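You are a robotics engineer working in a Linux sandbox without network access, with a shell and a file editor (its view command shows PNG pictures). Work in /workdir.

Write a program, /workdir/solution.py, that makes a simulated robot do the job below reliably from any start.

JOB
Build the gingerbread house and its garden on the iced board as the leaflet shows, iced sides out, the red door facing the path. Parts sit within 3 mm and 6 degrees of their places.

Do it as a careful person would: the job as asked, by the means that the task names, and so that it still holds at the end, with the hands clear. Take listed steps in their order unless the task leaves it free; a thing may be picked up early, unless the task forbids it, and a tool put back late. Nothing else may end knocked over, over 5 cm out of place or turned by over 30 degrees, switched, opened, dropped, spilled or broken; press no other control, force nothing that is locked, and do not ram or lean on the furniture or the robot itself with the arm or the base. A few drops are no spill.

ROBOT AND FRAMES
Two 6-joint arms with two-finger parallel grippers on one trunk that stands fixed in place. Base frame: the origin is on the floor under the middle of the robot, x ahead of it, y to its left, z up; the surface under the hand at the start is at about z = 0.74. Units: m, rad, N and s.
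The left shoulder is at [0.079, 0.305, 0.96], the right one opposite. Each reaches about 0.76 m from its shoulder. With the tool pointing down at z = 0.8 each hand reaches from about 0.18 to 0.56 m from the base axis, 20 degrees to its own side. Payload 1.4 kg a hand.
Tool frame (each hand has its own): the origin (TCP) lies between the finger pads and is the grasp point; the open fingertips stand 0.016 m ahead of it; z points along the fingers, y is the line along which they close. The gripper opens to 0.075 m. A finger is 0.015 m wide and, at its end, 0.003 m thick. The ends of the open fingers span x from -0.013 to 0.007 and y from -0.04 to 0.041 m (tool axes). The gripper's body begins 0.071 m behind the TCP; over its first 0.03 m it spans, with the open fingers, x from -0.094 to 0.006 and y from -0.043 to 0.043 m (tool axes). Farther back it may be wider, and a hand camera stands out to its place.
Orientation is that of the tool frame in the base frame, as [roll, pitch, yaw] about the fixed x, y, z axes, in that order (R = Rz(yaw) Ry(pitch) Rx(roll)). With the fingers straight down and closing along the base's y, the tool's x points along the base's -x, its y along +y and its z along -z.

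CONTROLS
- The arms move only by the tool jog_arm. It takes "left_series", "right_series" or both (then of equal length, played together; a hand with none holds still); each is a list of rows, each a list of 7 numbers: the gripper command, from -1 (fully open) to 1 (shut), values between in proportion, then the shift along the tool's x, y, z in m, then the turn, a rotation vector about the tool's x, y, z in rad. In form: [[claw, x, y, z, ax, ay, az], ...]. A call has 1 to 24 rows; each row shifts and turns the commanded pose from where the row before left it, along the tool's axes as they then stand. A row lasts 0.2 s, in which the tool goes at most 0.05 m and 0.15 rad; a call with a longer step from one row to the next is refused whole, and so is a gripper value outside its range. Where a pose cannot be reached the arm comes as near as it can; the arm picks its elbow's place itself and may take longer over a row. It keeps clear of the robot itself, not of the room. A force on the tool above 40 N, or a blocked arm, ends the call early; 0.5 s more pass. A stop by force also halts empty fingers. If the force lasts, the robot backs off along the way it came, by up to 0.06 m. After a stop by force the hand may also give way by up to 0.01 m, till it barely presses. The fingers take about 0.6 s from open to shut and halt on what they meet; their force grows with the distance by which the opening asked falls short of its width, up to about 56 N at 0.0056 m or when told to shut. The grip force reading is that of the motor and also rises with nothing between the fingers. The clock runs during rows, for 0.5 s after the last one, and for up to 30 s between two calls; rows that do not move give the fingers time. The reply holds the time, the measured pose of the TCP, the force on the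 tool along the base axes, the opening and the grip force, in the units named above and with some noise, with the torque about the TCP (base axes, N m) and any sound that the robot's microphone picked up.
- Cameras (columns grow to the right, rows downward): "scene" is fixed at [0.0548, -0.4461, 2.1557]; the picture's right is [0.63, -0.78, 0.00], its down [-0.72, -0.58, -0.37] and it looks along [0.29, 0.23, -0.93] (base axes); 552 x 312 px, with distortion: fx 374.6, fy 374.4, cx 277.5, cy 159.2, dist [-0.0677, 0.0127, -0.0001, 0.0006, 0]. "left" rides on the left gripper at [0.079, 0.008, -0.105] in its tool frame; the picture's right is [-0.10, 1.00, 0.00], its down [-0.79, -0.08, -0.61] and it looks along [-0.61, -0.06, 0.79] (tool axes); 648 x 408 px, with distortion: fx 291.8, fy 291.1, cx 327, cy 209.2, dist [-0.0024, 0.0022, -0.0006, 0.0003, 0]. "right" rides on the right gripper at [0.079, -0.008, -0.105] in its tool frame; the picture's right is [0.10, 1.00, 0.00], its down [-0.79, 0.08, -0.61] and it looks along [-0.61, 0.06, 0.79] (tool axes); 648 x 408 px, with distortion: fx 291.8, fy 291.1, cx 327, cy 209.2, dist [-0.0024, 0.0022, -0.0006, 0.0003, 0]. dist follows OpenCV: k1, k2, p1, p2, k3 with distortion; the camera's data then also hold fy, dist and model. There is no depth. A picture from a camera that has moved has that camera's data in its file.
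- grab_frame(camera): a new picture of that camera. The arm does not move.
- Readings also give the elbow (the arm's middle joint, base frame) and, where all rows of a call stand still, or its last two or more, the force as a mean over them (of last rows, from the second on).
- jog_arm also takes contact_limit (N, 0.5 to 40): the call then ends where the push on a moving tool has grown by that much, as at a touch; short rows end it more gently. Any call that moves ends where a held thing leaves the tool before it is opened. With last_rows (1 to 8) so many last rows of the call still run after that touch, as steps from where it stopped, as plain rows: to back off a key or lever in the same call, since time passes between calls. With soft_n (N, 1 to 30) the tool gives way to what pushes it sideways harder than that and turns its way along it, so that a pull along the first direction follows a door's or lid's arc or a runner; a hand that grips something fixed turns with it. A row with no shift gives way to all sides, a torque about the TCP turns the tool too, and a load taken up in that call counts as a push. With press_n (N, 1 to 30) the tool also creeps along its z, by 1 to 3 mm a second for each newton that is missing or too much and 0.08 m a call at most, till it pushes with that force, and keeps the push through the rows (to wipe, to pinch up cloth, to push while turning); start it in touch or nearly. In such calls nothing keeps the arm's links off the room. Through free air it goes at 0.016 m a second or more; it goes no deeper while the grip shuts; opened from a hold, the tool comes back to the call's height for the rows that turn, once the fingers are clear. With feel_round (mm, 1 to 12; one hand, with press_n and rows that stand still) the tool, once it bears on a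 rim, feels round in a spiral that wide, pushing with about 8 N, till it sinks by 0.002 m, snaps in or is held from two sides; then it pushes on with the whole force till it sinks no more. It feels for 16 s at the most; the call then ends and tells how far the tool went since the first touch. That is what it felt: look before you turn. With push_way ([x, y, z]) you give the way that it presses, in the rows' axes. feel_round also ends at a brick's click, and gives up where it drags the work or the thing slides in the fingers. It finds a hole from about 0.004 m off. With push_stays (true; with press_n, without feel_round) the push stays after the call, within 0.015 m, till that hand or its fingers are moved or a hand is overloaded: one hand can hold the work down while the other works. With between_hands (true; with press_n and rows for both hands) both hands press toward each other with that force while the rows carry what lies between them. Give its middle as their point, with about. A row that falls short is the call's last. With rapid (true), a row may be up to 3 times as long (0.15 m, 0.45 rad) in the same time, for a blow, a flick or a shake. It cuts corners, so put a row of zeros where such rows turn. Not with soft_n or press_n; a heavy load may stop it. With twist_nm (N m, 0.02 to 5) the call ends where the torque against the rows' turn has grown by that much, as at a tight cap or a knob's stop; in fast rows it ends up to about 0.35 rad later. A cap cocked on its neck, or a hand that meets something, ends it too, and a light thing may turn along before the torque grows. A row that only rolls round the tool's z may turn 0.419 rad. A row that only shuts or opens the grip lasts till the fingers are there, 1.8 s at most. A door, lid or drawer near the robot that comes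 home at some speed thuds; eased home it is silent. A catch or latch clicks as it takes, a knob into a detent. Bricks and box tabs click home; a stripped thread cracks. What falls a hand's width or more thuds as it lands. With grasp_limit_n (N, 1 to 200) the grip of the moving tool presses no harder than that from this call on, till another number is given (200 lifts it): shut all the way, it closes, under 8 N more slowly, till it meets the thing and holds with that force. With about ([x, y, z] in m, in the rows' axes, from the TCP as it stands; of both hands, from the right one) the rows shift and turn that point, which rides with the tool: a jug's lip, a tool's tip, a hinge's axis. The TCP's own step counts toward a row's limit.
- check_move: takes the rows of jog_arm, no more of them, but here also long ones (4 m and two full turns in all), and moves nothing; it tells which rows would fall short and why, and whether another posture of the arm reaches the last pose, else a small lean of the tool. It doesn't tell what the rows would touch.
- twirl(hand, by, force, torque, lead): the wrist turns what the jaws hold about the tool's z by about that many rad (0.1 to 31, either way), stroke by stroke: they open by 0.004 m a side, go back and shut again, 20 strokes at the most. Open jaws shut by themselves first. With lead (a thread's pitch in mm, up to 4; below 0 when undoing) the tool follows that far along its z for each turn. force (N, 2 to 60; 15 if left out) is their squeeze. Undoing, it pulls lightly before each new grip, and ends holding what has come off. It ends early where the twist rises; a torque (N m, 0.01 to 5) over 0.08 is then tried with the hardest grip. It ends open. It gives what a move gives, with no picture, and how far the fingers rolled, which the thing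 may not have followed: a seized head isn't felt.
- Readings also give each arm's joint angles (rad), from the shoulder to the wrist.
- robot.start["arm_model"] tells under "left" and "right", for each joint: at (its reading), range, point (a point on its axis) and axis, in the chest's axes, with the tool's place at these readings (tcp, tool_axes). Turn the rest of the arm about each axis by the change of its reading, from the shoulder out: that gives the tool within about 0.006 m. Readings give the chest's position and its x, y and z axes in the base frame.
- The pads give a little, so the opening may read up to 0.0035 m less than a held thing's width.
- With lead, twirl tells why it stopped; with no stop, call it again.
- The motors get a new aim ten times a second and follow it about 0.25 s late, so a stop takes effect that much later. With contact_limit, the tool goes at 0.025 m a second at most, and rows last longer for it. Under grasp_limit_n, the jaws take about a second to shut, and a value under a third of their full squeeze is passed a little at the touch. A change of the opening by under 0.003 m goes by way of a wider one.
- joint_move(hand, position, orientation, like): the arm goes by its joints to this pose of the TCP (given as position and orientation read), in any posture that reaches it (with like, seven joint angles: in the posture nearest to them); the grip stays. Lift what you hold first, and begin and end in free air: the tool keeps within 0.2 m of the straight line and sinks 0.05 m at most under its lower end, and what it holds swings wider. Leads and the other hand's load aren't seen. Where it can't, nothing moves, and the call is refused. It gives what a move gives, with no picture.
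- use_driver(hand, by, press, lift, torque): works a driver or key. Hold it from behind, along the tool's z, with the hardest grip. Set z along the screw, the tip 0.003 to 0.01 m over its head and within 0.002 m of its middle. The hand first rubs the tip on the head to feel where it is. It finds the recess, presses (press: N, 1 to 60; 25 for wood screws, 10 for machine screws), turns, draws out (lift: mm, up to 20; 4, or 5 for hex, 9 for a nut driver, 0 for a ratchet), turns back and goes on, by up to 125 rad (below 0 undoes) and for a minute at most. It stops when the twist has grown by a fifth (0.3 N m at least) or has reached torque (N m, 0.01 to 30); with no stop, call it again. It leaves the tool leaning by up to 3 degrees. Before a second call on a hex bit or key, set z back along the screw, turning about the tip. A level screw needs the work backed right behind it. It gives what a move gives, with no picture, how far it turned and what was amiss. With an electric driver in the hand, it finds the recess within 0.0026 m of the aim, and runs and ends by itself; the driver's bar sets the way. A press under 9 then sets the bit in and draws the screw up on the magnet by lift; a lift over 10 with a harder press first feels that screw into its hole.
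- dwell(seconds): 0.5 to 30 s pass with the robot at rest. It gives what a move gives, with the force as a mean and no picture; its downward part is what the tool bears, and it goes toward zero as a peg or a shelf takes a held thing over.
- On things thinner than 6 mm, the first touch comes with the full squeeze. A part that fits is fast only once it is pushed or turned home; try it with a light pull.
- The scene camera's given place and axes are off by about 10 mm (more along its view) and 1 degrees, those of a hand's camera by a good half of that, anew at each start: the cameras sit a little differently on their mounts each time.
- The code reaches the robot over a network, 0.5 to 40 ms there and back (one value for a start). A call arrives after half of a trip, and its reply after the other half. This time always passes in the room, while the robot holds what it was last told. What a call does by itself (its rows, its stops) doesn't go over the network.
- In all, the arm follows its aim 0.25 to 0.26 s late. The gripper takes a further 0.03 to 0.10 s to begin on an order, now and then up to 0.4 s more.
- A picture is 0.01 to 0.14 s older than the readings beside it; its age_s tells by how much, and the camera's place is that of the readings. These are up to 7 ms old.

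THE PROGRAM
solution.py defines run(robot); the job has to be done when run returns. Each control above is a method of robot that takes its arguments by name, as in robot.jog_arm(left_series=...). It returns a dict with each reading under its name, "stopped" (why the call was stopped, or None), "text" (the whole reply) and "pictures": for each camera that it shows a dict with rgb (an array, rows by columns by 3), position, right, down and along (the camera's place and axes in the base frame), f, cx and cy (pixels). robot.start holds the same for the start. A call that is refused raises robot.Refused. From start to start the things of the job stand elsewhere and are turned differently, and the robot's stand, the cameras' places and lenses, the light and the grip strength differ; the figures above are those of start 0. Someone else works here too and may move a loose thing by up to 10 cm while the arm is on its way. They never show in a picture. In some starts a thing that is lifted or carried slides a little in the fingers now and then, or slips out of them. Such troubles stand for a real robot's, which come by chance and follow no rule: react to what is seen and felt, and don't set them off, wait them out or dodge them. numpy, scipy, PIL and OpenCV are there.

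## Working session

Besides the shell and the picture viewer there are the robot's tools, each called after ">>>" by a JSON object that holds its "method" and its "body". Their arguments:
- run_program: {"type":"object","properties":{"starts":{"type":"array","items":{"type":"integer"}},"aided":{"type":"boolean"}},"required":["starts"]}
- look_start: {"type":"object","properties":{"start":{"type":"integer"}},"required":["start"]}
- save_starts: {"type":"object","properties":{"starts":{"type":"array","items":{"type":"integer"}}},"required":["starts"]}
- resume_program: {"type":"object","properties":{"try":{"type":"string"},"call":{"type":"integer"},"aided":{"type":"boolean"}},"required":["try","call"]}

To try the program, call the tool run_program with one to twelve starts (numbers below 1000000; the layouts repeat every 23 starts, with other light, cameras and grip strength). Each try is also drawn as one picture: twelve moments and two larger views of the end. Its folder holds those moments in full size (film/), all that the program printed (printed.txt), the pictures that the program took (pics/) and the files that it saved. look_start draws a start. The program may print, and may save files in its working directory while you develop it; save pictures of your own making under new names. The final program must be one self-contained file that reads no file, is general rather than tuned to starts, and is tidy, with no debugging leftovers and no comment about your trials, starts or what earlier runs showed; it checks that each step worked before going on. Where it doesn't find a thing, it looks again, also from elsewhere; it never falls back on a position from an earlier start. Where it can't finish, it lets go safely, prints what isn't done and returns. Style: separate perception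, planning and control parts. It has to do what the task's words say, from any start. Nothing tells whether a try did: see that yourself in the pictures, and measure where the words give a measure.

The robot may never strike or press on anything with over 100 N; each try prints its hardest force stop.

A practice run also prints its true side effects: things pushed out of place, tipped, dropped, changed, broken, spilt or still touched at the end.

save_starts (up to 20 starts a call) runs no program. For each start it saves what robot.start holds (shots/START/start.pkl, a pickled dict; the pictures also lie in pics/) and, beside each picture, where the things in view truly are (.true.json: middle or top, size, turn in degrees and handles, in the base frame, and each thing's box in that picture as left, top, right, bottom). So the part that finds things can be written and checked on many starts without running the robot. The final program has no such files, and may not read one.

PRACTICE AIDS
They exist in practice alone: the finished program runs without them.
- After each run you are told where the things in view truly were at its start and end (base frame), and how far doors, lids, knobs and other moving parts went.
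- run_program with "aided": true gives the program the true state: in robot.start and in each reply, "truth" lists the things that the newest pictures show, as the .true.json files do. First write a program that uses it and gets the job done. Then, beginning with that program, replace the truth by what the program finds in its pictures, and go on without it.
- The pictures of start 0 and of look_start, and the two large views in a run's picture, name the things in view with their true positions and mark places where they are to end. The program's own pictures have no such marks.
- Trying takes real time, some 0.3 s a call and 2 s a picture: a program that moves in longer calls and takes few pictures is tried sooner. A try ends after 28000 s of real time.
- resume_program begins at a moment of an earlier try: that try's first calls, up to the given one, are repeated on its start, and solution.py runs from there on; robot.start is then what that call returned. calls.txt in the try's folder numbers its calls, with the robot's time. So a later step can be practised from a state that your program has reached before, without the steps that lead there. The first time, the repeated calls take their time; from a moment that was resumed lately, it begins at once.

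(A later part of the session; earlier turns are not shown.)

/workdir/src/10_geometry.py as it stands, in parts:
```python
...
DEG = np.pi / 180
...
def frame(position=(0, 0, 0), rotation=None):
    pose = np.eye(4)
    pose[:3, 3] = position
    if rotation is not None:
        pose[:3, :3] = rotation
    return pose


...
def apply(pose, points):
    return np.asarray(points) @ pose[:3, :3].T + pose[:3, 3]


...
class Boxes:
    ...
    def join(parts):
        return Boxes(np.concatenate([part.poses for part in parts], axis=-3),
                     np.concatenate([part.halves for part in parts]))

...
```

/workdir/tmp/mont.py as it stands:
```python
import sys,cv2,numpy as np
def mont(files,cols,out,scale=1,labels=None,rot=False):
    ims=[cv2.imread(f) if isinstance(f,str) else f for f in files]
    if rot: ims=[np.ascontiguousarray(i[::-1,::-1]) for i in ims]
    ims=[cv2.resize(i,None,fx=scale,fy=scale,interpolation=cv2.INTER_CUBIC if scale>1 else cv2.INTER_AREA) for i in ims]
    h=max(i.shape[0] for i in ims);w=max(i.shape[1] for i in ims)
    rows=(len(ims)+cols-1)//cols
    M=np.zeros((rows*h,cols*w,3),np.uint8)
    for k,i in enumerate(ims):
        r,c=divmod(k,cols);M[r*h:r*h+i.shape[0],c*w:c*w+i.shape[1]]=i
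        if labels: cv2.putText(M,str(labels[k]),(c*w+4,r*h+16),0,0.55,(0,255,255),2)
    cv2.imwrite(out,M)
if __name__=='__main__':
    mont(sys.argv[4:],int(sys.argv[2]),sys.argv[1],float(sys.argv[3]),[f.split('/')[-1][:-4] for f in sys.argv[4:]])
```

>>> {"method": "run_program", "body": {"starts": [23,34,50]}}

```text
start 23: the program ran to its end; ended at 274 s after 248 calls; force stops 0; side effects: gb front broken; gb back broken; picture: runs/044_start23/film.png
truly, at the start (base frame, m): gingerbread door gable middle [0.61, 0.251, 0.806], turned -103.0 degrees; gingerbread window gable middle [0.579, 0.113, 0.806], turned -103.0 degrees; gingerbread side wall middle [0.504, 0.275, 0.775], turned -103.0 degrees; gingerbread side wall middle [0.473, 0.136, 0.775], turned -103.0 degrees; gingerbread roof panel middle [0.557, 0.263, 0.79], turned -103.0 degrees; gingerbread roof panel middle [0.526, 0.124, 0.79], turned -103.0 degrees; peppermint stick middle [0.432, -0.462, 0.771], turned -14.0 degrees; tall gingerbread tree middle [0.403, -0.374, 0.791], turned -104.0 degrees; small gingerbread tree middle [0.385, -0.446, 0.781], turned -104.0 degrees; gingerbread fence middle [0.351, -0.359, 0.769], turned -104.0 degrees; gingerbread fence middle [0.332, -0.434, 0.769], turned -104.0 degrees; candy cane middle [0.316, -0.497, 0.784], turned -104.0 degrees; candy cane middle [0.366, -0.52, 0.784], turned -104.0 degrees; garden piece rack middle [0.382, -0.449, 0.755], turned -104.0 degrees; iced house board middle [0.505, -0.15, 0.753], turned -90.0 degrees; wall panel rack middle [0.541, 0.194, 0.749], turned -103.0 degrees
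truly, at the end (base frame, m): gingerbread door gable middle [-7.744, -0.302, -59.952], turned -103.0 degrees; gingerbread window gable middle [-7.75, 0.699, -59.952], turned -103.0 degrees; gingerbread side wall middle [0.504, 0.274, 0.775], turned -103.0 degrees; gingerbread side wall middle [0.473, 0.136, 0.775], turned -103.0 degrees; gingerbread roof panel middle [0.557, 0.263, 0.79], turned -103.0 degrees; gingerbread roof panel middle [0.526, 0.124, 0.79], turned -103.0 degrees; peppermint stick middle [0.432, -0.462, 0.771], turned -14.0 degrees; tall gingerbread tree middle [0.403, -0.374, 0.791], turned -104.0 degrees; small gingerbread tree middle [0.385, -0.446, 0.781], turned -104.0 degrees; gingerbread fence middle [0.351, -0.359, 0.769], turned -104.0 degrees; gingerbread fence middle [0.332, -0.434, 0.769], turned -104.0 degrees; candy cane middle [0.316, -0.497, 0.784], turned -104.0 degrees; candy cane middle [0.366, -0.52, 0.784], turned -104.0 degrees; wall panel rack middle [0.541, 0.193, 0.749], turned -103.0 degrees; iced house board middle [0.505, -0.15, 0.753], turned -90.0 degrees; garden piece rack middle [0.382, -0.449, 0.755], turned -104.0 degrees
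  !! call 29 heard: crash
Trying ask 65.4 15 13 0 0 0 0 0 0 0 0 0 0 0 0 0 0 0 0 0 0 0 0 0 0
  !! call 145 heard: crash
Trying ask 65.4 15 0 0 0 0 0 0 0 0 0 0 0 0 0 0 0 0 0 0 0 0 0 0 0
== call 248 t=274 real=171 end; pictures 23
MISSING ['back gable', 'front gable', 'left wall', 'right wall', 'left roof', 'right roof', 'ridge', 'left cane', 'right cane', 'left tree', 'right tr

start 34: the program ran to its end; ended at 265 s after 244 calls; force stops 0; side effects: gb front broken; gb back broken; picture: runs/044_start34/film.png
truly, at the start (base frame, m): gingerbread door gable middle [0.551, 0.471, 0.806], turned -89.0 degrees; gingerbread window gable middle [0.553, 0.329, 0.806], turned -89.0 degrees; gingerbread side wall middle [0.443, 0.47, 0.775], turned -89.0 degrees; gingerbread side wall middle [0.445, 0.328, 0.775], turned -89.0 degrees; gingerbread roof panel middle [0.497, 0.47, 0.79], turned -89.0 degrees; gingerbread roof panel middle [0.499, 0.328, 0.79], turned -89.0 degrees; peppermint stick middle [0.545, -0.267, 0.771], turned 9.0 degrees; tall gingerbread tree middle [0.483, -0.198, 0.791], turned -81.0 degrees; small gingerbread tree middle [0.495, -0.271, 0.781], turned -81.0 degrees; gingerbread fence middle [0.429, -0.205, 0.769], turned -81.0 degrees; candy cane middle [0.453, -0.346, 0.784], turned -81.0 degrees; candy cane middle [0.508, -0.347, 0.784], turned -81.0 degrees; garden piece rack middle [0.494, -0.275, 0.755], turned -81.0 degrees; wall panel rack middle [0.498, 0.399, 0.749], turned -89.0 degrees
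truly, at the end (base frame, m): gingerbread door gable middle [-7.75, -0.1, -59.952], turned -89.0 degrees; gingerbread window gable middle [-7.75, 0.9, -59.952], turned -89.0 degrees; gingerbread side wall middle [0.443, 0.47, 0.775], turned -89.0 degrees; gingerbread side wall middle [0.445, 0.328, 0.775], turned -89.0 degrees; gingerbread roof panel middle [0.497, 0.47, 0.79], turned -89.0 degrees; gingerbread roof panel middle [0.499, 0.328, 0.79], turned -89.0 degrees; peppermint stick middle [0.545, -0.267, 0.771], turned 9.0 degrees; tall gingerbread tree middle [0.483, -0.198, 0.791], turned -81.0 degrees; small gingerbread tree middle [0.495, -0.271, 0.781], turned -81.0 degrees; gingerbread fence middle [0.429, -0.205, 0.769], turned -81.0 degrees; gingerbread fence middle [0.442, -0.282, 0.769], turned -81.0 degrees; candy cane middle [0.453, -0.346, 0.784], turned -81.0 degrees; candy cane middle [0.508, -0.347, 0.784], turned -81.0 degrees; wall panel rack middle [0.498, 0.399, 0.749], turned -89.0 degrees; iced house board middle [0.505, 0.05, 0.753], turned -90.0 degrees; garden piece rack middle [0.494, -0.275, 0.755], turned -81.0 degrees
  !! call 29 heard: crash
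Trying ask 65.4 10 14 0 0 0 0 0 0 0 0 0 0 0 0 0 0 0 0 0 0 0 0 0 0
  !! call 141 heard: crash
Trying ask 65.4 14 0 0 0 0 0 0 0 0 0 0 0 0 0 0 0 0 0 0 0 0 0 0 0
== call 244 t=265 real=163 end; pictures 23
MISSING ['back gable', 'front gable', 'left wall', 'right wall', 'left roof', 'right roof', 'ridge', 'left cane', 'right cane', 'left tree', 'right tr

start 50: the program ran to its end; ended at 197 s after 177 calls; force stops 0; side effects: gb front broken; picture: runs/044_start50/film.png
truly, at the start (base frame, m): gingerbread door gable middle [0.609, 0.23, 0.806], turned -96.0 degrees; gingerbread window gable middle [0.594, 0.089, 0.806], turned -96.0 degrees; gingerbread side wall middle [0.502, 0.242, 0.775], turned -96.0 degrees; gingerbread side wall middle [0.486, 0.1, 0.775], turned -96.0 degrees; gingerbread roof panel middle [0.556, 0.236, 0.79], turned -96.0 degrees; gingerbread roof panel middle [0.54, 0.094, 0.79], turned -96.0 degrees; peppermint stick middle [0.418, -0.443, 0.771], turned 21.0 degrees; tall gingerbread tree middle [0.343, -0.388, 0.791], turned -69.0 degrees; small gingerbread tree middle [0.37, -0.457, 0.781], turned -69.0 degrees; gingerbread fence middle [0.292, -0.406, 0.769], turned -69.0 degrees; gingerbread fence middle [0.321, -0.479, 0.769], turned -69.0 degrees; candy cane middle [0.344, -0.539, 0.784], turned -69.0 degrees; candy cane middle [0.398, -0.529, 0.784], turned -69.0 degrees; garden piece rack middle [0.37, -0.462, 0.755], turned -69.0 degrees; iced house board middle [0.505, -0.15, 0.753], turned -90.0 degrees; wall panel rack middle [0.548, 0.165, 0.749], turned -96.0 degrees
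truly, at the end (base frame, m): gingerbread door gable middle [-7.75, -0.301, -59.952], turned -96.0 degrees; gingerbread window gable middle [0.594, 0.088, 0.806], turned -96.0 degrees; gingerbread side wall middle [0.486, 0.1, 0.775], turned -96.0 degrees; gingerbread roof panel middle [0.556, 0.236, 0.79], turned -96.0 degrees; gingerbread roof panel middle [0.54, 0.094, 0.79], turned -96.0 degrees; peppermint stick middle [0.418, -0.443, 0.771], turned 21.0 degrees; small gingerbread tree middle [0.37, -0.457, 0.781], turned -69.0 degrees; gingerbread fence middle [0.321, -0.479, 0.769], turned -69.0 degrees; candy cane middle [0.398, -0.529, 0.784], turned -69.0 degrees; wall panel rack middle [0.548, 0.165, 0.749], turned -96.0 degrees; iced house board middle [0.505, -0.15, 0.753], turned -90.0 degrees; garden piece rack middle [0.37, -0.462, 0.755], turned -69.0 degrees; gingerbread leaflet middle [0.793, -0.264, 0.873], turned -91.0 degrees
  !! call 51 heard: crash
Trying ask 65.4 9 15 14 14 14 15 0X
Trying ask 65.4 14 14 14 15 15 14 14 14 14 22 22 14 14 14 14 8 14 14 14 15 22 20 22 14
== call 177 t=197 real=142 end; pictures 19
MISSING ['back gable', 'front gable', 'left wall', 'right wall', 'left roof', 'right roof', 'ridge', 'left cane', 'right cane', 'left tree', 'right tr
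```

```bash
cd /workdir; cat > tmp/w3.py <<'EOF'
exec(open('/workdir/dev/lib.py').read())
# sampled finger surface (visual), distance to the gable's body side / slope within the plate
z=np.linspace(-44,15.5,120);P=[]
for zz in z:
    back=np.interp(zz,[-44.6,-32.9,-15.1,13.8,15.5],[-65.2,-48.4,-33.1,-5.2,-4]);out=np.interp(zz,[-44.6,-32.9,-15.1,13.8],[20.3,15.6,7.9,2.6])
    for x in np.linspace(back,8.5,40): P.append((x,out,zz))
P=np.array(P)
for pitch in (30,45,60,75,90):
  row=[]
  for zc in (38,42,46):
    for depth in (5,8,11):
        a=np.array([0,np.sin(pitch*DEG),-np.cos(pitch*DEG)]);y=np.array([-1.,0,0]);T=frame(np.array([52.45,0,zc])+(depth-14.5)*a,np.c_[np.cross(y,a),y,a])
        Q=apply(T,P+(0,8,0));m=np.abs(Q[:,1])<3.35+1
        side=np.where(Q[:,2]<70.3,37.5,107.8-Q[:,2]);gx=(Q[:,0]-side)[m].min();gz=(Q[m,2]-28.8).min()
        C=apply(T,P+(0,8,0));c=(np.abs(C[:,1])<3.35)&(C[:,2]<50)
        tip=c&(P[:,2]>-5)
        row.append('%.1f/%.0f/%2.0f'%(gx,gz,np.ptp(C[tip,2]) if tip.any() else 0))
  print(pitch,' '.join(row))
EOF
python3 tmp/w3.py
```

```text
30 -3.2/-0/21 -4.5/-3/24 -5.9/-5/26 -1.8/4/17 -3.1/1/20 -4.2/-1/23 -0.6/8/13 -1.4/5/16 -2.8/3/19
45 -1.3/-1/22 -2.5/-3/24 -3.9/-5/26 -0.6/3/18 -1.3/1/20 -2.8/-1/22 -0.1/7/14 -0.7/5/16 -1.4/3/18
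60 -0.0/-1/22 -0.6/-3/24 -1.3/-3/24 0.4/3/18 -0.2/1/20 -0.7/1/20 0.7/7/14 0.2/5/16 -0.4/5/16
75 1.9/-1/21 1.1/-1/22 0.4/-1/22 1.9/3/18 1.1/3/18 0.4/3/18 1.9/7/14 1.1/7/14 0.6/7/14
90 2.8/1/20 2.3/1/20 1.7/1/20 2.8/5/16 2.3/5/16 1.7/5/16 2.8/9/12 2.3/9/12 1.7/9/12
```

```bash
cd /workdir; ls; wc -l src/*.py; ls runs | tail -20
```

```text
dev
pics
runs
shots
solution.py
src
src_040
start0
tmp
   158 src/10_geometry.py
   203 src/20_shape.py
   308 src/30_kit.py
   597 src/40_vision.py
   198 src/50_arm.py
   206 src/55_world.py
   256 src/60_plan.py
   145 src/62_paths.py
   127 src/70_motion.py
   471 src/80_task.py
  2669 total
040_start21
040_start22
041_start23
041_start26
041_start30
041_start34
041_start39
041_start42
041_start44
041_start45
042_start23
042_start26
042_start34
042_start47
042_start50
043_start23
043_start45
044_start23
044_start34
044_start50
```

```bash
cd /workdir; cat src/10_geometry.py src/20_shape.py src/30_kit.py
```

```text
import collections
import contextlib
import copy
import functools
import itertools
import types

import cv2
import numpy as np
from scipy.spatial.transform import Rotation

# ============================================================================
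# Geometry
# ============================================================================

MM = 1e-3
DEG = np.pi / 180
TABLE_Z = 0.74


def rot(vector):
    """Rotation matrix of a rotation vector."""
    return cv2.Rodrigues(np.asarray(vector, float))[0]


def rot_vector(matrix):
    return Rotation.from_matrix(matrix).as_rotvec()


def frame(position=(0, 0, 0), rotation=None):
    pose = np.eye(4)
    pose[:3, 3] = position
    if rotation is not None:
        pose[:3, :3] = rotation
    return pose


def shift(x=0.0, y=0.0, z=0.0):
    return frame((x, y, z))


def turn(x=0.0, y=0.0, z=0.0):
    return frame(rotation=rot((x, y, z)))


def shifts(vectors):
    """A stack of poses that only shift."""
    poses = np.tile(np.eye(4), np.shape(vectors)[:-1] + (1, 1))
    poses[..., :3, 3] = vectors
    return poses


def turns(axis, angles):
    """A stack of poses that only turn, about axis 0, 1 or 2."""
    poses = np.tile(np.eye(4), np.shape(angles) + (1, 1))
    i, j = (axis + 1) % 3, (axis + 2) % 3
    poses[..., i, i] = poses[..., j, j] = np.cos(angles)
    poses[..., j, i] = np.sin(angles)
    poses[..., i, j] = -poses[..., j, i]
    return poses


def inverse(pose):
    return np.linalg.inv(pose)


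def apply(pose, points):
    return np.asarray(points) @ pose[:3, :3].T + pose[:3, 3]


def nudge(step):
    """Pose of a six-vector: shift, then rotation vector."""
    return frame(step[:3], rot(step[3:]))


def nudges(steps):
    poses = shifts(steps[:, :3])
    poses[:, :3, :3] = Rotation.from_rotvec(steps[:, 3:]).as_matrix()
    return poses


def offset(a, b):
    """Six-vector that leads from pose a to pose b, in the axes of a."""
    step = inverse(a) @ b
    return np.r_[step[:3, 3], rot_vector(step[:3, :3])]


def between(a, b, count):
    """Poses in even steps from a to b, without a itself."""
    step = offset(a, b)
    return np.array([a @ nudge(step * k / count) for k in range(1, count + 1)])


def orthonormal(matrix):
    u, _, vt = np.linalg.svd(matrix)
    return u @ vt


def heading(pose):
    return np.arctan2(pose[1, 0], pose[0, 0])


def norm(vector):
    return float(np.linalg.norm(vector))


def misfit(pose, other, spots):
    """How far apart two poses put the same spots, at the most."""
    return np.linalg.norm(apply(pose, spots) - apply(other, spots), axis=-1).max()


class Boxes:
    """Oriented boxes; leading axes of the poses stand for alternatives."""

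    def __init__(self, poses, halves):
        self.poses, self.halves = poses, halves

    def at(self, poses):
        return Boxes(np.asarray(poses)[..., None, :, :] @ self.poses, self.halves)

    @staticmethod
    def join(parts):
        return Boxes(np.concatenate([part.poses for part in parts], axis=-3),
                     np.concatenate([part.halves for part in parts]))

    def gap(self, fixed, horizon=0.04):
        """For each alternative, a lower bound on its distance from the fixed boxes."""
        poses = self.poses.reshape(-1, len(self.halves), 4, 4)
        into = inverse(fixed.poses)
        gaps = np.full(len(poses), horizon)
        for first in range(0, len(poses), 200):
            part = poses[first:first + 200]
            centres = (part[..., 3] @ into[:, :3].reshape(-1, 4).T).reshape(part.shape[:2] + (-1, 3))
            outside = np.maximum(np.abs(centres) - fixed.halves, 0)
            reach = (np.linalg.norm(self.halves, axis=1) + horizon)[:, None]
            case, own, other = np.nonzero(np.einsum("...i,...i", outside, outside) < reach ** 2)
            np.minimum.at(gaps, first + case, separation(
                centres[case, own, other], into[other, :3, :3] @ part[case, own, :3, :3],
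                self.halves[own], fixed.halves[other], horizon))
        return gaps.reshape(self.poses.shape[:-3])


def separation(centres, axes, halves, fixed_halves, horizon):
    """Widest gap along any separating axis, between boxes and boxes at the origin."""
    sizes = np.abs(axes)
    gaps = np.maximum(
        np.abs(centres) - fixed_halves - np.einsum("nij,nj->ni", sizes, halves),
        np.abs(np.einsum("nij,ni->nj", axes, centres)) - halves
        - np.einsum("nij,ni->nj", sizes, fixed_halves)).max(axis=1, initial=-1)
    near = gaps < horizon
    axes = axes[near]
    ways = np.cross(np.eye(3)[None, :, None], axes.transpose(0, 2, 1)[:, None]).reshape(-1, 9, 3)
    ways /= np.maximum(np.linalg.norm(ways, axis=2, keepdims=True), 1e-9)
    skew = (np.abs(ways @ centres[near, :, None]) - np.abs(ways) @ fixed_halves[near, :, None]
            - np.abs(ways @ axes) @ halves[near, :, None])
    skew[np.abs(ways).sum(axis=2) < 0.5] = -1
    gaps[near] = np.maximum(gaps[near], skew[..., 0].max(axis=1, initial=-1))
    return gaps

# ============================================================================
# Shapes: faceted models, given in millimetres
# ============================================================================

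PAINT = {  # colour under full light, RGB
    "dough": (165, 95, 52), "icing": (215, 202, 190), "red": (165, 38, 34),
    "green": (66, 112, 52), "yellow": (205, 155, 48), "blue": (85, 125, 170),
    "pane": (228, 175, 55), "snow": (232, 228, 224), "hole": (35, 25, 22),
    "button": (140, 100, 85), "slate": (62, 62, 68), "wood": (195, 150, 105),
    "slot": (70, 50, 35), "metal": (72, 72, 72), "table": (120, 155, 136), "hidden": (90, 90, 90)}


def rectangle(x0, y0, x1, y1):
    return np.array([(x0, y0), (x1, y0), (x1, y1), (x0, y1)], float)


def arc(x, y, rx, ry=None, start=0, stop=360, count=10):
    closed = stop - start == 360
    angle = np.linspace(start, stop, count, endpoint=not closed) * DEG
    return np.c_[x + rx * np.cos(angle), y + (ry or rx) * np.sin(angle)]


def ribbon(line, width):
    """Outline of a stroke along a polyline."""
    line = np.asarray(line, float)
    steps = np.diff(line, axis=0)
    steps /= np.linalg.norm(steps, axis=1, keepdims=True)
    along = (np.r_[steps[:1], steps] + np.r_[steps, steps[-1:]]) / 2
    along /= np.sum(along ** 2, axis=1, keepdims=True)
    side = along[:, ::-1] * (width / 2, -width / 2)
    return np.r_[line + side, (line - side)[::-1]]


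def mirrored(half):
    """Full outline from its right half, listed from bottom to top."""
    half = np.asarray(half, float)
    return np.r_[half, (half[half[:, 0] > 0] * (-1, 1))[::-1]]


def anticlockwise(loop):
    loop = np.asarray(loop, float)
    ahead = np.roll(loop, -1, axis=0)
    area = np.sum(loop[:, 0] * ahead[:, 1] - loop[:, 1] * ahead[:, 0])
    return loop if area > 0 else loop[::-1]


def inset(loop, by):
    loop = anticlockwise(loop)
    return ribbon(np.r_[loop[-1:], loop, loop[:1]], 2 * by)[-2:len(loop) + 2:-1]


def cut(polygon, level, sign):
    """The part of a polygon whose last coordinate lies to one side of a level."""
    kept = []
    for a, b in zip(polygon, np.roll(polygon, -1, axis=0)):
        over_a, over_b = sign * (a[-1] - level), sign * (b[-1] - level)
        if over_a >= 0:
            kept.append(a)
        if over_a * over_b < 0:
            kept.append(a + (b - a) * over_a / (over_a - over_b))
    return np.array(kept)


class Shape:
    """Flat faces for drawing, and convex blocks for keeping clear."""

    def __init__(self):
        self.faces = []
        self.blocks = []
        self.loops = []

    def face(self, loops, paint):
        """A face; its first loop runs anticlockwise seen from outside."""
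        self.faces.append(([np.asarray(loop, float) * MM for loop in loops], paint))

    def loft(self, rings, paint, caps=True):
        """Skin over rings of points; paint may depend on ring and corner."""
        for level, (low, high) in enumerate(zip(rings, rings[1:])):
            for i in range(len(low)):
                j = (i + 1) % len(low)
                colour = paint(level, i) if callable(paint) else paint
                self.face([[low[i], low[j], high[j], high[i]]], colour)
        if caps:
            colour = paint(0, 0) if callable(paint) else paint
            self.face([rings[0][::-1]], colour)
            self.face([rings[-1]], colour)

    def box(self, low, high, paint, solid=True):
        outline = rectangle(low[0], low[1], high[0], high[1])
        self.loft([lying(outline, low[2]), lying(outline, high[2])], paint)
        if solid:
            self.block(low, high)

    def block(self, low, high, lean=0.0):
        """A box to keep clear of, leaning about the y axis."""
        low, high = np.array(low) * MM, np.array(high) * MM
        self.blocks.append((turn(y=lean) @ frame((low + high) / 2), (high - low) / 2))

    def panel(self, outline, holes=()):
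        """A biscuit that stands in the x-z plane; its iced side faces -y."""
        self.loops = loops = [anticlockwise(outline)] + [anticlockwise(h)[::-1] for h in holes]
        for loop in loops:
            self.loft([standing(loop, THICK / 2), standing(loop, -THICK / 2)], "dough", caps=False)
        self.face([standing(loop, -THICK / 2) for loop in loops], "dough")
        self.face([standing(loop, THICK / 2)[::-1] for loop in loops], "dough")

    def ice(self, outline, paint, height=0.4):
        """A flat patch of icing on a biscuit."""
        self.face([standing(anticlockwise(outline), -THICK / 2 - height)], paint)

    def pipe(self, line, width, height, paint="icing"):
        """A raised line of icing on a biscuit."""
        count = len(line)
        foot = standing(ribbon(line, width), -THICK / 2)
        crest = standing(ribbon(line, 0.55 * width), -THICK / 2 - height)
        rings = [(foot[-1 - i], crest[-1 - i], crest[i], foot[i]) for i in range(count)]
        for near, far in zip(rings, rings[1:]):
            for i in range(3):
                self.face([[near[i], near[i + 1], far[i + 1], far[i]]], paint)

    def sweet(self, x, z, paint, radius, height):
        """A round sweet on a biscuit."""
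        self.loft([standing(arc(x, z, r * radius, count=8), -THICK / 2 - h * height)
                   for r, h in ((1.03, 0), (0.9, 0.55), (0.5, 0.95))], paint)

    def candy(self, centres, sides, radius, phase):
        """A red and white twisted rod along a line in the x-z plane."""
        angle = np.linspace(0, 2 * np.pi, 13)
        steps = np.linalg.norm(np.diff(centres, axis=0), axis=1)
        grid = []
        for centre, side, run in zip(centres, sides, np.r_[0, np.cumsum(steps)]):
            ring = np.outer(np.cos(angle), side) + np.outer(np.sin(angle), (0, 1, 0))
            grid.append(np.c_[centre + 1.012 * radius * ring, (run + phase) / STRIPE - 2 * angle / np.pi])
        for low, high in zip(grid, grid[1:]):
            for i in range(12):
                quad = np.array([low[i], low[i + 1], high[i + 1], high[i]])
                for band in range(int(np.floor(quad[:, 3].min())), int(np.ceil(quad[:, 3].max()))):
                    strip = cut(cut(quad, band, 1), band + 1, -1)
                    if len(strip) > 2:
                        self.face([strip[:, :3]], "red" if band % 2 else "icing")
        self.face([grid[0][:0:-1, :3]], "icing")
        self.face([grid[-1][1:, :3]], "icing")

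    def finish(self):
        """Pack the faces into arrays."""
        starts, ends, owners, normals, centres = [], [], [], [], []
        for index, (loops, _) in enumerate(self.faces):
            for loop in loops:
                starts.append(loop)
                ends.append(np.roll(loop, -1, axis=0))
                owners.append(np.full(len(loop), index))
            normal = np.cross(loops[0], np.roll(loops[0], -1, axis=0)).sum(axis=0)
            normals.append(normal / (norm(normal) + 1e-15))
            centres.append(loops[0].mean(axis=0))
        self.starts, self.ends = np.concatenate(starts), np.concatenate(ends)
        self.owners = np.concatenate(owners)
        self.normals, self.centres = np.array(normals), np.array(centres)
        self.boxes = Boxes(*map(np.array, zip(*self.blocks)))
        self.corners = np.array(list(itertools.product(*zip(self.starts.min(axis=0), self.starts.max(axis=0)))))
        self.middle = self.corners.mean(axis=0)
        self.paints = np.array([list(PAINT).index(paint) for _, paint in self.faces])
        return self


def lying(outline, z):
    return np.c_[outline, np.full(len(outline), float(z))]


def standing(outline, y):
    return np.c_[outline[:, 0], np.full(len(outline), float(y)), outline[:, 1]]


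class Body:
    """A thing in a tree of poses."""

    def __init__(self, name, shape=None, parent=None, local=None):
        self.name, self.shape, self.parent = name, shape, parent
        self.local = np.eye(4) if local is None else local

    @property
    def pose(self):
        return self.local if self.parent is None else self.parent.pose @ self.local

    @property
    def middle(self):
        return apply(self.pose, self.shape.middle)

    def put(self, pose):
        self.local = pose if self.parent is None else inverse(self.parent.pose) @ pose

    def rides_on(self, other):
        return self is other or (self.parent is not None and self.parent.rides_on(other))

    def move(self, step):
        self.local = self.local @ nudge(step)

    def attach(self, parent):
        """Hang the body on another parent without moving it."""
        pose = self.pose
        self.parent = parent
        self.put(pose)



# ============================================================================
# The kit: its pieces, their places in the racks and on the board
# ============================================================================
# A piece stands in its x-z plane with its iced side towards -y. The board's and
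# the racks' frames lie in the middle of their tops, x to the right, y away.

THICK = 6.7
STRIPE = 9.19
TENON = 11.3
APEX = 107.8
SWEET = (2.37, 2.2)
BOARD_Z, RACK_Z = 0.765, 0.758


def slab(shape, x0, z0, x1, z1, lean=0.0):
    shape.block((x0, -THICK / 2, z0), (x1, THICK / 2, z1), lean * DEG)


def gable_shape(door):
    def on_slope(run, rise):
        return (run + rise) * 0.5 ** 0.5, APEX + (rise - run) * 0.5 ** 0.5

    shape = Shape()
    shape.panel(mirrored([
        (25, -TENON), (25, 0), (57.8, 0), (57.8, APEX - 57.8), (47.1, APEX - 47.1), (47.1, 28.8),
        (37.5, 28.8), (37.5, APEX - 37.5), on_slope(37.15, 0), on_slope(37.15, 6), on_slope(35.9, 11.5),
        on_slope(25.3, 11.5), on_slope(24.05, 6), on_slope(24.05, 0), (0, APEX)]))
    shape.pipe([(-31.4, 69.3), (0, 100.5), (31.4, 69.3)], 1.6, 1.6)
    if door:
        doorway = np.r_[[(13, 3.5)], arc(0, 29.9, 13, None, 0, 180, 9), [(-13, 3.5)]]
        shape.ice(doorway, "red")
        shape.pipe(doorway, 2.1, 1.6)
        shape.pipe(arc(0, 68.35, 9.05, None, 0, 359.9, 13), 3.2, 1.9, "green")
        for k, paint in enumerate(("red", "green", "yellow", "red")):
            for side in (-1, 1):
                shape.sweet(side * 23.5, 10 + 11.9 * k, paint, *SWEET)
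        shape.sweet(7.05, 19.3, "yellow", 2, 2.2)
    else:
        shape.ice(arc(0, 48.05, 16.1, count=18), "pane")
        for line in (arc(0, 48.05, 16.1, None, 0, 359.9, 19),
                     [(-16.1, 48.05), (16.1, 48.05)], [(0, 31.95), (0, 64.15)]):
            shape.pipe(line, 2.1, 1.6)
        for k in range(-2, 3):
            shape.sweet(12.1 * k, 13.7, "icing", *SWEET)
    slab(shape, -57.8, 0, 57.8, 28.8)
    slab(shape, -37.5, 28.8, 37.5, APEX - 37.5)
    peak = APEX * 0.5 ** 0.5
    slab(shape, -peak, peak - 53, 53 - peak, peak, 45)
    slab(shape, 24 - peak, peak, 37.2 - peak, peak + 11.5, 45)
    slab(shape, peak - 37.2, peak, peak - 24, peak + 11.5, -45)
    slab(shape, -57.8, 28.8, -47.1, 60)
    slab(shape, 47.1, 28.8, 57.8, 60)
    slab(shape, -25, -TENON, 25, 0)
    return shape.finish()


def wall_shape():
    shape = Shape()
    shape.panel(mirrored([(35.6, 0), (35.6, 31.5), (44.9, 31.5), (44.9, 0), (55.9, 0), (55.9, 58)]))
    for x in (-16.15, 16.15):
        shape.ice(rectangle(x - 8.9, 18.2, x + 8.9, 37.8), "pane")
        for k in (-1, 0, 1):
            shape.pipe([(x + 8.9 * k, 17.5), (x + 8.9 * k, 38.5)], 2.1, 1.6)
            shape.pipe([(x - 9.6, 28 + 9.8 * k), (x + 9.6, 28 + 9.8 * k)], 2.1, 1.6)
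    slab(shape, -55.9, 0, 55.9, 58)
    return shape.finish()


def roof_shape():
    shape = Shape()
    shape.panel(rectangle(-62, 0, 62, 88), [rectangle(35.2 * k, 49.2, 45.3 * k, 65.6) for k in (-1, 1)])
    for z, paint, count in ((79.7, "green", 6), (62.55, "red", 3), (44.5, "yellow", 6),
                            (29.6, "green", 6), (15.2, "red", 6)):
        for x in 19.16 * (np.arange(count) - (count - 1) / 2):
            shape.pipe(arc(x, z, 9.85, 10.0, 180, 360, 7), 1.6, 1.6)
            shape.sweet(x, z - 2.2, paint, *SWEET)
    slab(shape, -62, 0, 62, 88)
    return shape.finish()


def tree_shape(crown, paint, sweets, sweet_paints):
    shape = Shape()
    height = crown[-1][1]
    shape.panel(mirrored([(8, -TENON), (8, 0)] + crown[:-1] + [(1.45, height)]))
    shape.ice(inset(mirrored(crown[:-1] + [(0, height + 2.4)]), 1.6), paint)
    for (x, z), sweet_paint in zip(sweets, itertools.cycle(sweet_paints)):
        shape.sweet(x, z, sweet_paint, *SWEET)
    for (wide, low), (_, high) in zip(crown[::2], crown[1::2]):
        slab(shape, -wide, low, wide, (low + high) / 2)
        slab(shape, -0.7 * wide, (low + high) / 2, 0.7 * wide, high)
    slab(shape, -8, -TENON, 8, 0)
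    return shape.finish()


def fence_shape():
    shape = Shape()
    shape.panel(mirrored([(18, -TENON), (18, 0), (30, 0), (30, 24.6), (22.5, 32.35),
                          (15, 24.6), (7.5, 32.35), (0, 24.6)]))
    for z in (8.7, 19.8):
        shape.pipe([(-27.2, z), (27.2, z)], 1.6, 1.6)
    for k in (-3, -1, 1, 3):
        shape.pipe([(7.55 * k, 3.7), (7.55 * k, 28.5)], 2.1, 1.6)
    slab(shape, -30, 0, 30, 32.4)
    slab(shape, -18, -TENON, 18, 0)
    return shape.finish()


def cane_shape():
    shape = Shape()
    angle = np.r_[0, np.linspace(0, np.pi, 9), np.pi]
    sides = np.c_[np.cos(angle), 0 * angle, -np.sin(angle)]
    hubs = np.c_[np.full(11, 10.06), np.zeros(11), np.r_[-12, np.full(9, 52.1), 50.2]]
    shape.candy(hubs - 10.06 * sides, sides, 3.85, 16.3)
    shape.block((-3.9, -3.9, -12), (3.9, 3.9, 50))
    shape.block((-3.9, -3.9, 50), (24, 3.9, 66))
    return shape.finish()


def stick_shape():
    shape = Shape()
    shape.candy(np.array([(-60, 0, 0), (60, 0, 0)]), [(0, 0, -1)] * 2, 5.4, 17.2)
    shape.block((-60, -5.4, -5.4), (60, 5.4, 5.4))
    return shape.finish()


def socket(kind, x, y):
    """Outline of the hole that a piece stands in."""
    if kind == "cane":
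        return arc(x, y, 4.2, count=14)
    half = {"gable": 25.8, "wall": 56.5, "roof": 62.6, "tree": 8.5, "fence": 18.6}[kind.split()[-1]]
    return rectangle(x - half, y - 3.85, x + half, y + 3.85)


def board_shape():
    shape = Shape()
    shape.box((-137, -122, -25), (137, 122, -13), "slate")
    shape.loft([lying(rectangle(i - 125, i - 110, 125 - i, 110 - i), z)
                for i, z in ((0, -13), (0, -1.55), (1.55, 0))], "snow")
    shape.block((-125, -110, -13), (125, 110, 0))
    for place in leaflet_steps():
        if place.kind not in ("wall", "roof", "stick"):
            shape.face([lying(socket(place.kind, *place.pose[:2, 3] / MM), 0.05)], "hole")
    for k in range(6):
        shape.face([lying(arc(3 * (-1) ** k, -21 - 15.57 * k, 5.8, count=14), 0.4)], "button")
    return shape.finish()


def rack_shape(name):
    shape, half_length = Shape(), 145 if name == "panel rack" else 120
    shape.box((-half_length, -75, -18), (half_length, 75, 0), "wood")
    for kind, seat in RACKS[name]:
        if kind != "stick":
            shape.face([lying(socket(kind, *seat[:2, 3] / MM), 0.05)], "slot")
    for x in (-40, 40) if name == "garden rack" else ():
        for near, far, top in ((40.9, 45.9, 13), (45.9, 58.9, 8.2), (58.9, 63.9, 13)):
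            shape.box((x - 4, near, 0), (x + 4, far, top), "wood")
    return shape.finish()


def leaflet_shape():
    shape = Shape()
    shape.box((-200, -1, 0), (200, 1, 286), "snow", solid=False)
    shape.block((-210, -5, 0), (210, 40, 296))
    return shape.finish()


def at(x, y, z=0.0, yaw=0.0):
    return shift(x * MM, y * MM, z * MM) @ turn(z=yaw * DEG)


def roof_place(side):
    return at(0, 35.55, APEX, 90 * side) @ turn(x=-45 * DEG) @ at(0, -THICK / 2, -88)


SHAPES = {
    "door gable": gable_shape(True), "window gable": gable_shape(False),
    "wall": wall_shape(), "roof": roof_shape(), "stick": stick_shape(),
    "cane": cane_shape(), "fence": fence_shape(),
    "tall tree": tree_shape(
        [(26.4, 0), (10.3, 29.1), (20.1, 29.1), (6, 54.1), (13.2, 54.1), (0, 78.4)], "green",
        [(0, 60.5), (5.8, 40.8), (-6.7, 36), (0, 23.5), (10.6, 11.6), (-11.9, 9.5)], ("yellow", "red")),
    "small tree": tree_shape(
        [(20.7, 0), (8.3, 21.4), (15.9, 21.4), (4.9, 40), (10.4, 40), (0, 57.8)], "icing",
        [(0, 45.3), (4.7, 30.9), (-5.4, 27.3), (0, 18.2), (8.5, 9.3), (-9.7, 7.5)], ("blue",))}

JOINTS = {kind: np.array(spots) * MM for kind, spots in {  # where a piece meets the others
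    "door gable": [(-25, 0, -TENON), (25, 0, -TENON)], "window gable": [(-25, 0, -TENON), (25, 0, -TENON)],
    "wall": [(-40, 0, 15), (40, 0, 15)], "roof": [(-40, 0, 57), (40, 0, 57)],
    "stick": [(-50, 0, 0), (50, 0, 0)], "cane": [(0, 0, -12)], "fence": [(-18, 0, -TENON), (18, 0, -TENON)],
    "tall tree": [(-8, 0, -TENON), (8, 0, -TENON)], "small tree": [(-8, 0, -TENON), (8, 0, -TENON)]}.items()}

RACKS = {
    "panel rack": [
        ("door gable", at(-71.4, 54.2, 0.5)), ("window gable", at(71.4, 54.2, 0.5)),
        ("roof", at(-71.4, 0, -11.5)), ("roof", at(71.4, 0, -11.5)),
        ("wall", at(-71.4, -54.2, -12)), ("wall", at(71.4, -54.2, -12))],
    "garden rack": [
        ("tall tree", at(-77.5, 2.3)), ("small tree", at(-3.5, 2.3)),
        ("fence", at(-79.8, -51.8, 0.5)), ("fence", at(-1.4, -51.8, 0.5)),
        ("cane", at(52.7, -52, -1.3) @ turn(y=0.05)), ("cane", at(62.7, 2, -1.3) @ turn(y=0.05)),
        ("stick", at(0, 52.4, 13.6))]}


class Place:
    """Where a piece goes on the board or in a rack, and the straight way by which it gets there."""

    def __init__(self, support, name, kind, pose, way=(0, 0, 1), depth=TENON, mouth=None):
        self.support, self.name, self.kind, self.pose = support, name, kind, pose
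        self.way = np.array(way) / norm(way)
        self.depth = depth * MM  # this far back along its way, the piece is clear of all
        self.mouth = (mouth or depth) * MM  # and from here on it is guided
        self.drop = 0.006 if kind == "stick" else 0.0  # a groove leaves no room for the fingers
        self.loose = kind in ("roof", "stick")  # these are not centred by what they rest on
        self.piece = None

    def poses(self):
        """All poses, alike to look at, in which the piece may be let go."""
        pose = shifts(self.way * self.drop) @ self.pose
        if self.kind != "stick":
            return pose[None]
        return np.array([pose @ turn(z=flip) @ turn(x=roll * DEG)
                         for flip in (0, np.pi) for roll in range(0, 360, 15)])

    def miss(self, piece):
        """From where the middle of a piece belongs to where it is, in the support's axes."""
        return apply(inverse(self.support.pose), piece.middle) - apply(self.pose, piece.shape.middle)

    def holds(self, piece, tolerance=0.003):
        pose = inverse(self.support.pose) @ piece.pose
        turned = norm(offset(self.pose, pose)[3:])
        if self.kind == "stick":
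            turned = np.arccos(min(abs(self.pose[:3, 0] @ pose[:3, 0]), 1))
        return piece.name == self.kind and norm(self.miss(piece)) < tolerance and turned < tolerance * 35

    def bears(self, piece):
        """Whether the piece is down in this place, if not quite true."""
        return self.holds(piece, 0.007) and self.miss(piece) @ self.way < 0.0025


def leaflet_steps(board=None):
    return [Place(board, *step) for step in (
        ("back gable", "window gable", at(0, 75.8, 0, 180)),
        ("front gable", "door gable", at(0, -4.7)),
        ("left wall", "wall", at(-42.25, 35.55, 0, -90), (0, 0, 1), 71, 29.5),
        ("right wall", "wall", at(42.25, 35.55, 0, 90), (0, 0, 1), 71, 29.5),
        ("left roof", "roof", roof_place(-1), (-1, 0, 1)),
        ("right roof", "roof", roof_place(1), (1, 0, 1)),
        ("ridge", "stick", at(0, 35.55, 115.4, 90), (0, 0, 1), 2),
        ("left cane", "cane", at(-34.25, -54.05, -1, 180)),
        ("right cane", "cane", at(34.25, -54.05, -1)),
        ("left tree", "tall tree", at(-88.6, -45)),
        ("right tree", "small tree", at(88.6, -45)),
        ("left fence", "fence", at(-58.25, -92.3)),
        ("right fence", "fence", at(58.25, -92.3)))]


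def finger_shape(side):
    """A finger in the tool's axes; the inside of its tip lies at y = 0."""
    shape = Shape()
    z = np.array([-44.6, -32.9, -15.1, 13.8])
    front, back = np.full(4, 8.5), np.array([-65.2, -48.4, -33.1, -5.2])
    inner, outer = (z[-1] - z) * 0.057, np.array([20.3, 15.6, 7.9, 2.4])
    a, b, c, d = (np.c_[x, side * y, z] for x, y in
                  ((front, inner), (front, outer), (back, outer), (back, inner)))
    faces = [np.r_[b, a[::-1]], np.r_[a, d[::-1]], [a[-1], b[-1], c[-1], d[-1]]]
    faces += [[p[i], p[i + 1], q[i + 1], q[i]] for p, q in ((c, b), (d, c)) for i in range(3)]
    for face in faces:
        shape.face([np.array(face)[::side]], "metal")

    def span(x0, x1, y0, y1, z0, z1):
        return (x0, min(side * y0, side * y1), z0), (x1, max(side * y0, side * y1), z1)

    shape.box(*span(-92, 9.5, 1, 26.5, -70, -43.7), "hidden")
    shape.box(*span(-92, 9.5, -33.5, 27.5, -77.5, -69), "hidden", solid=False)
    shape.block(*span(-6, 8.5, 0, 5, 2, 15.5))
    shape.block(*span(-17, 8.5, 1, 8.5, -14, 2))
    shape.block(*span(-32, 8.5, 2, 14, -28, -14))
    shape.block(*span(-48, 8.5, 2, 20, -44, -28))
    shape.block(*span(-15, -1, 0.5, 8, -35, 6.5), 44 * DEG)
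    shape.block(*span(-11, 5, 2, 20, -85, -35), 48 * DEG)
    return shape.finish()


def palm_shape():
    """The gripper's body, its motor and its camera."""
    shape = Shape()
    shape.box((-94, -48, -101), (7, 48, -75), "hidden")
    shape.box((-75, -31, -205), (-13, 31, -101), "hidden")
    shape.box((-13, -14, -135), (68, 14, -105), "hidden")
    shape.box((68, -22, -132), (100, 22, -98), "hidden")
    return shape.finish()


def wake_shape():
    """The room behind a hand: for its wrist however bent, and for drawing back."""
    shape = Shape()
    shape.box((-119, -75, -300), (31, 75, -130), "hidden")
    shape.block((-94, -48, -130), (7, 48, -101))
    shape.block((31, -24, -192), (104, 24, -96))
    return shape.finish()


def hidden_box(low, high):
    shape = Shape()
    shape.box(low, high, "hidden")
    return shape.finish()
```

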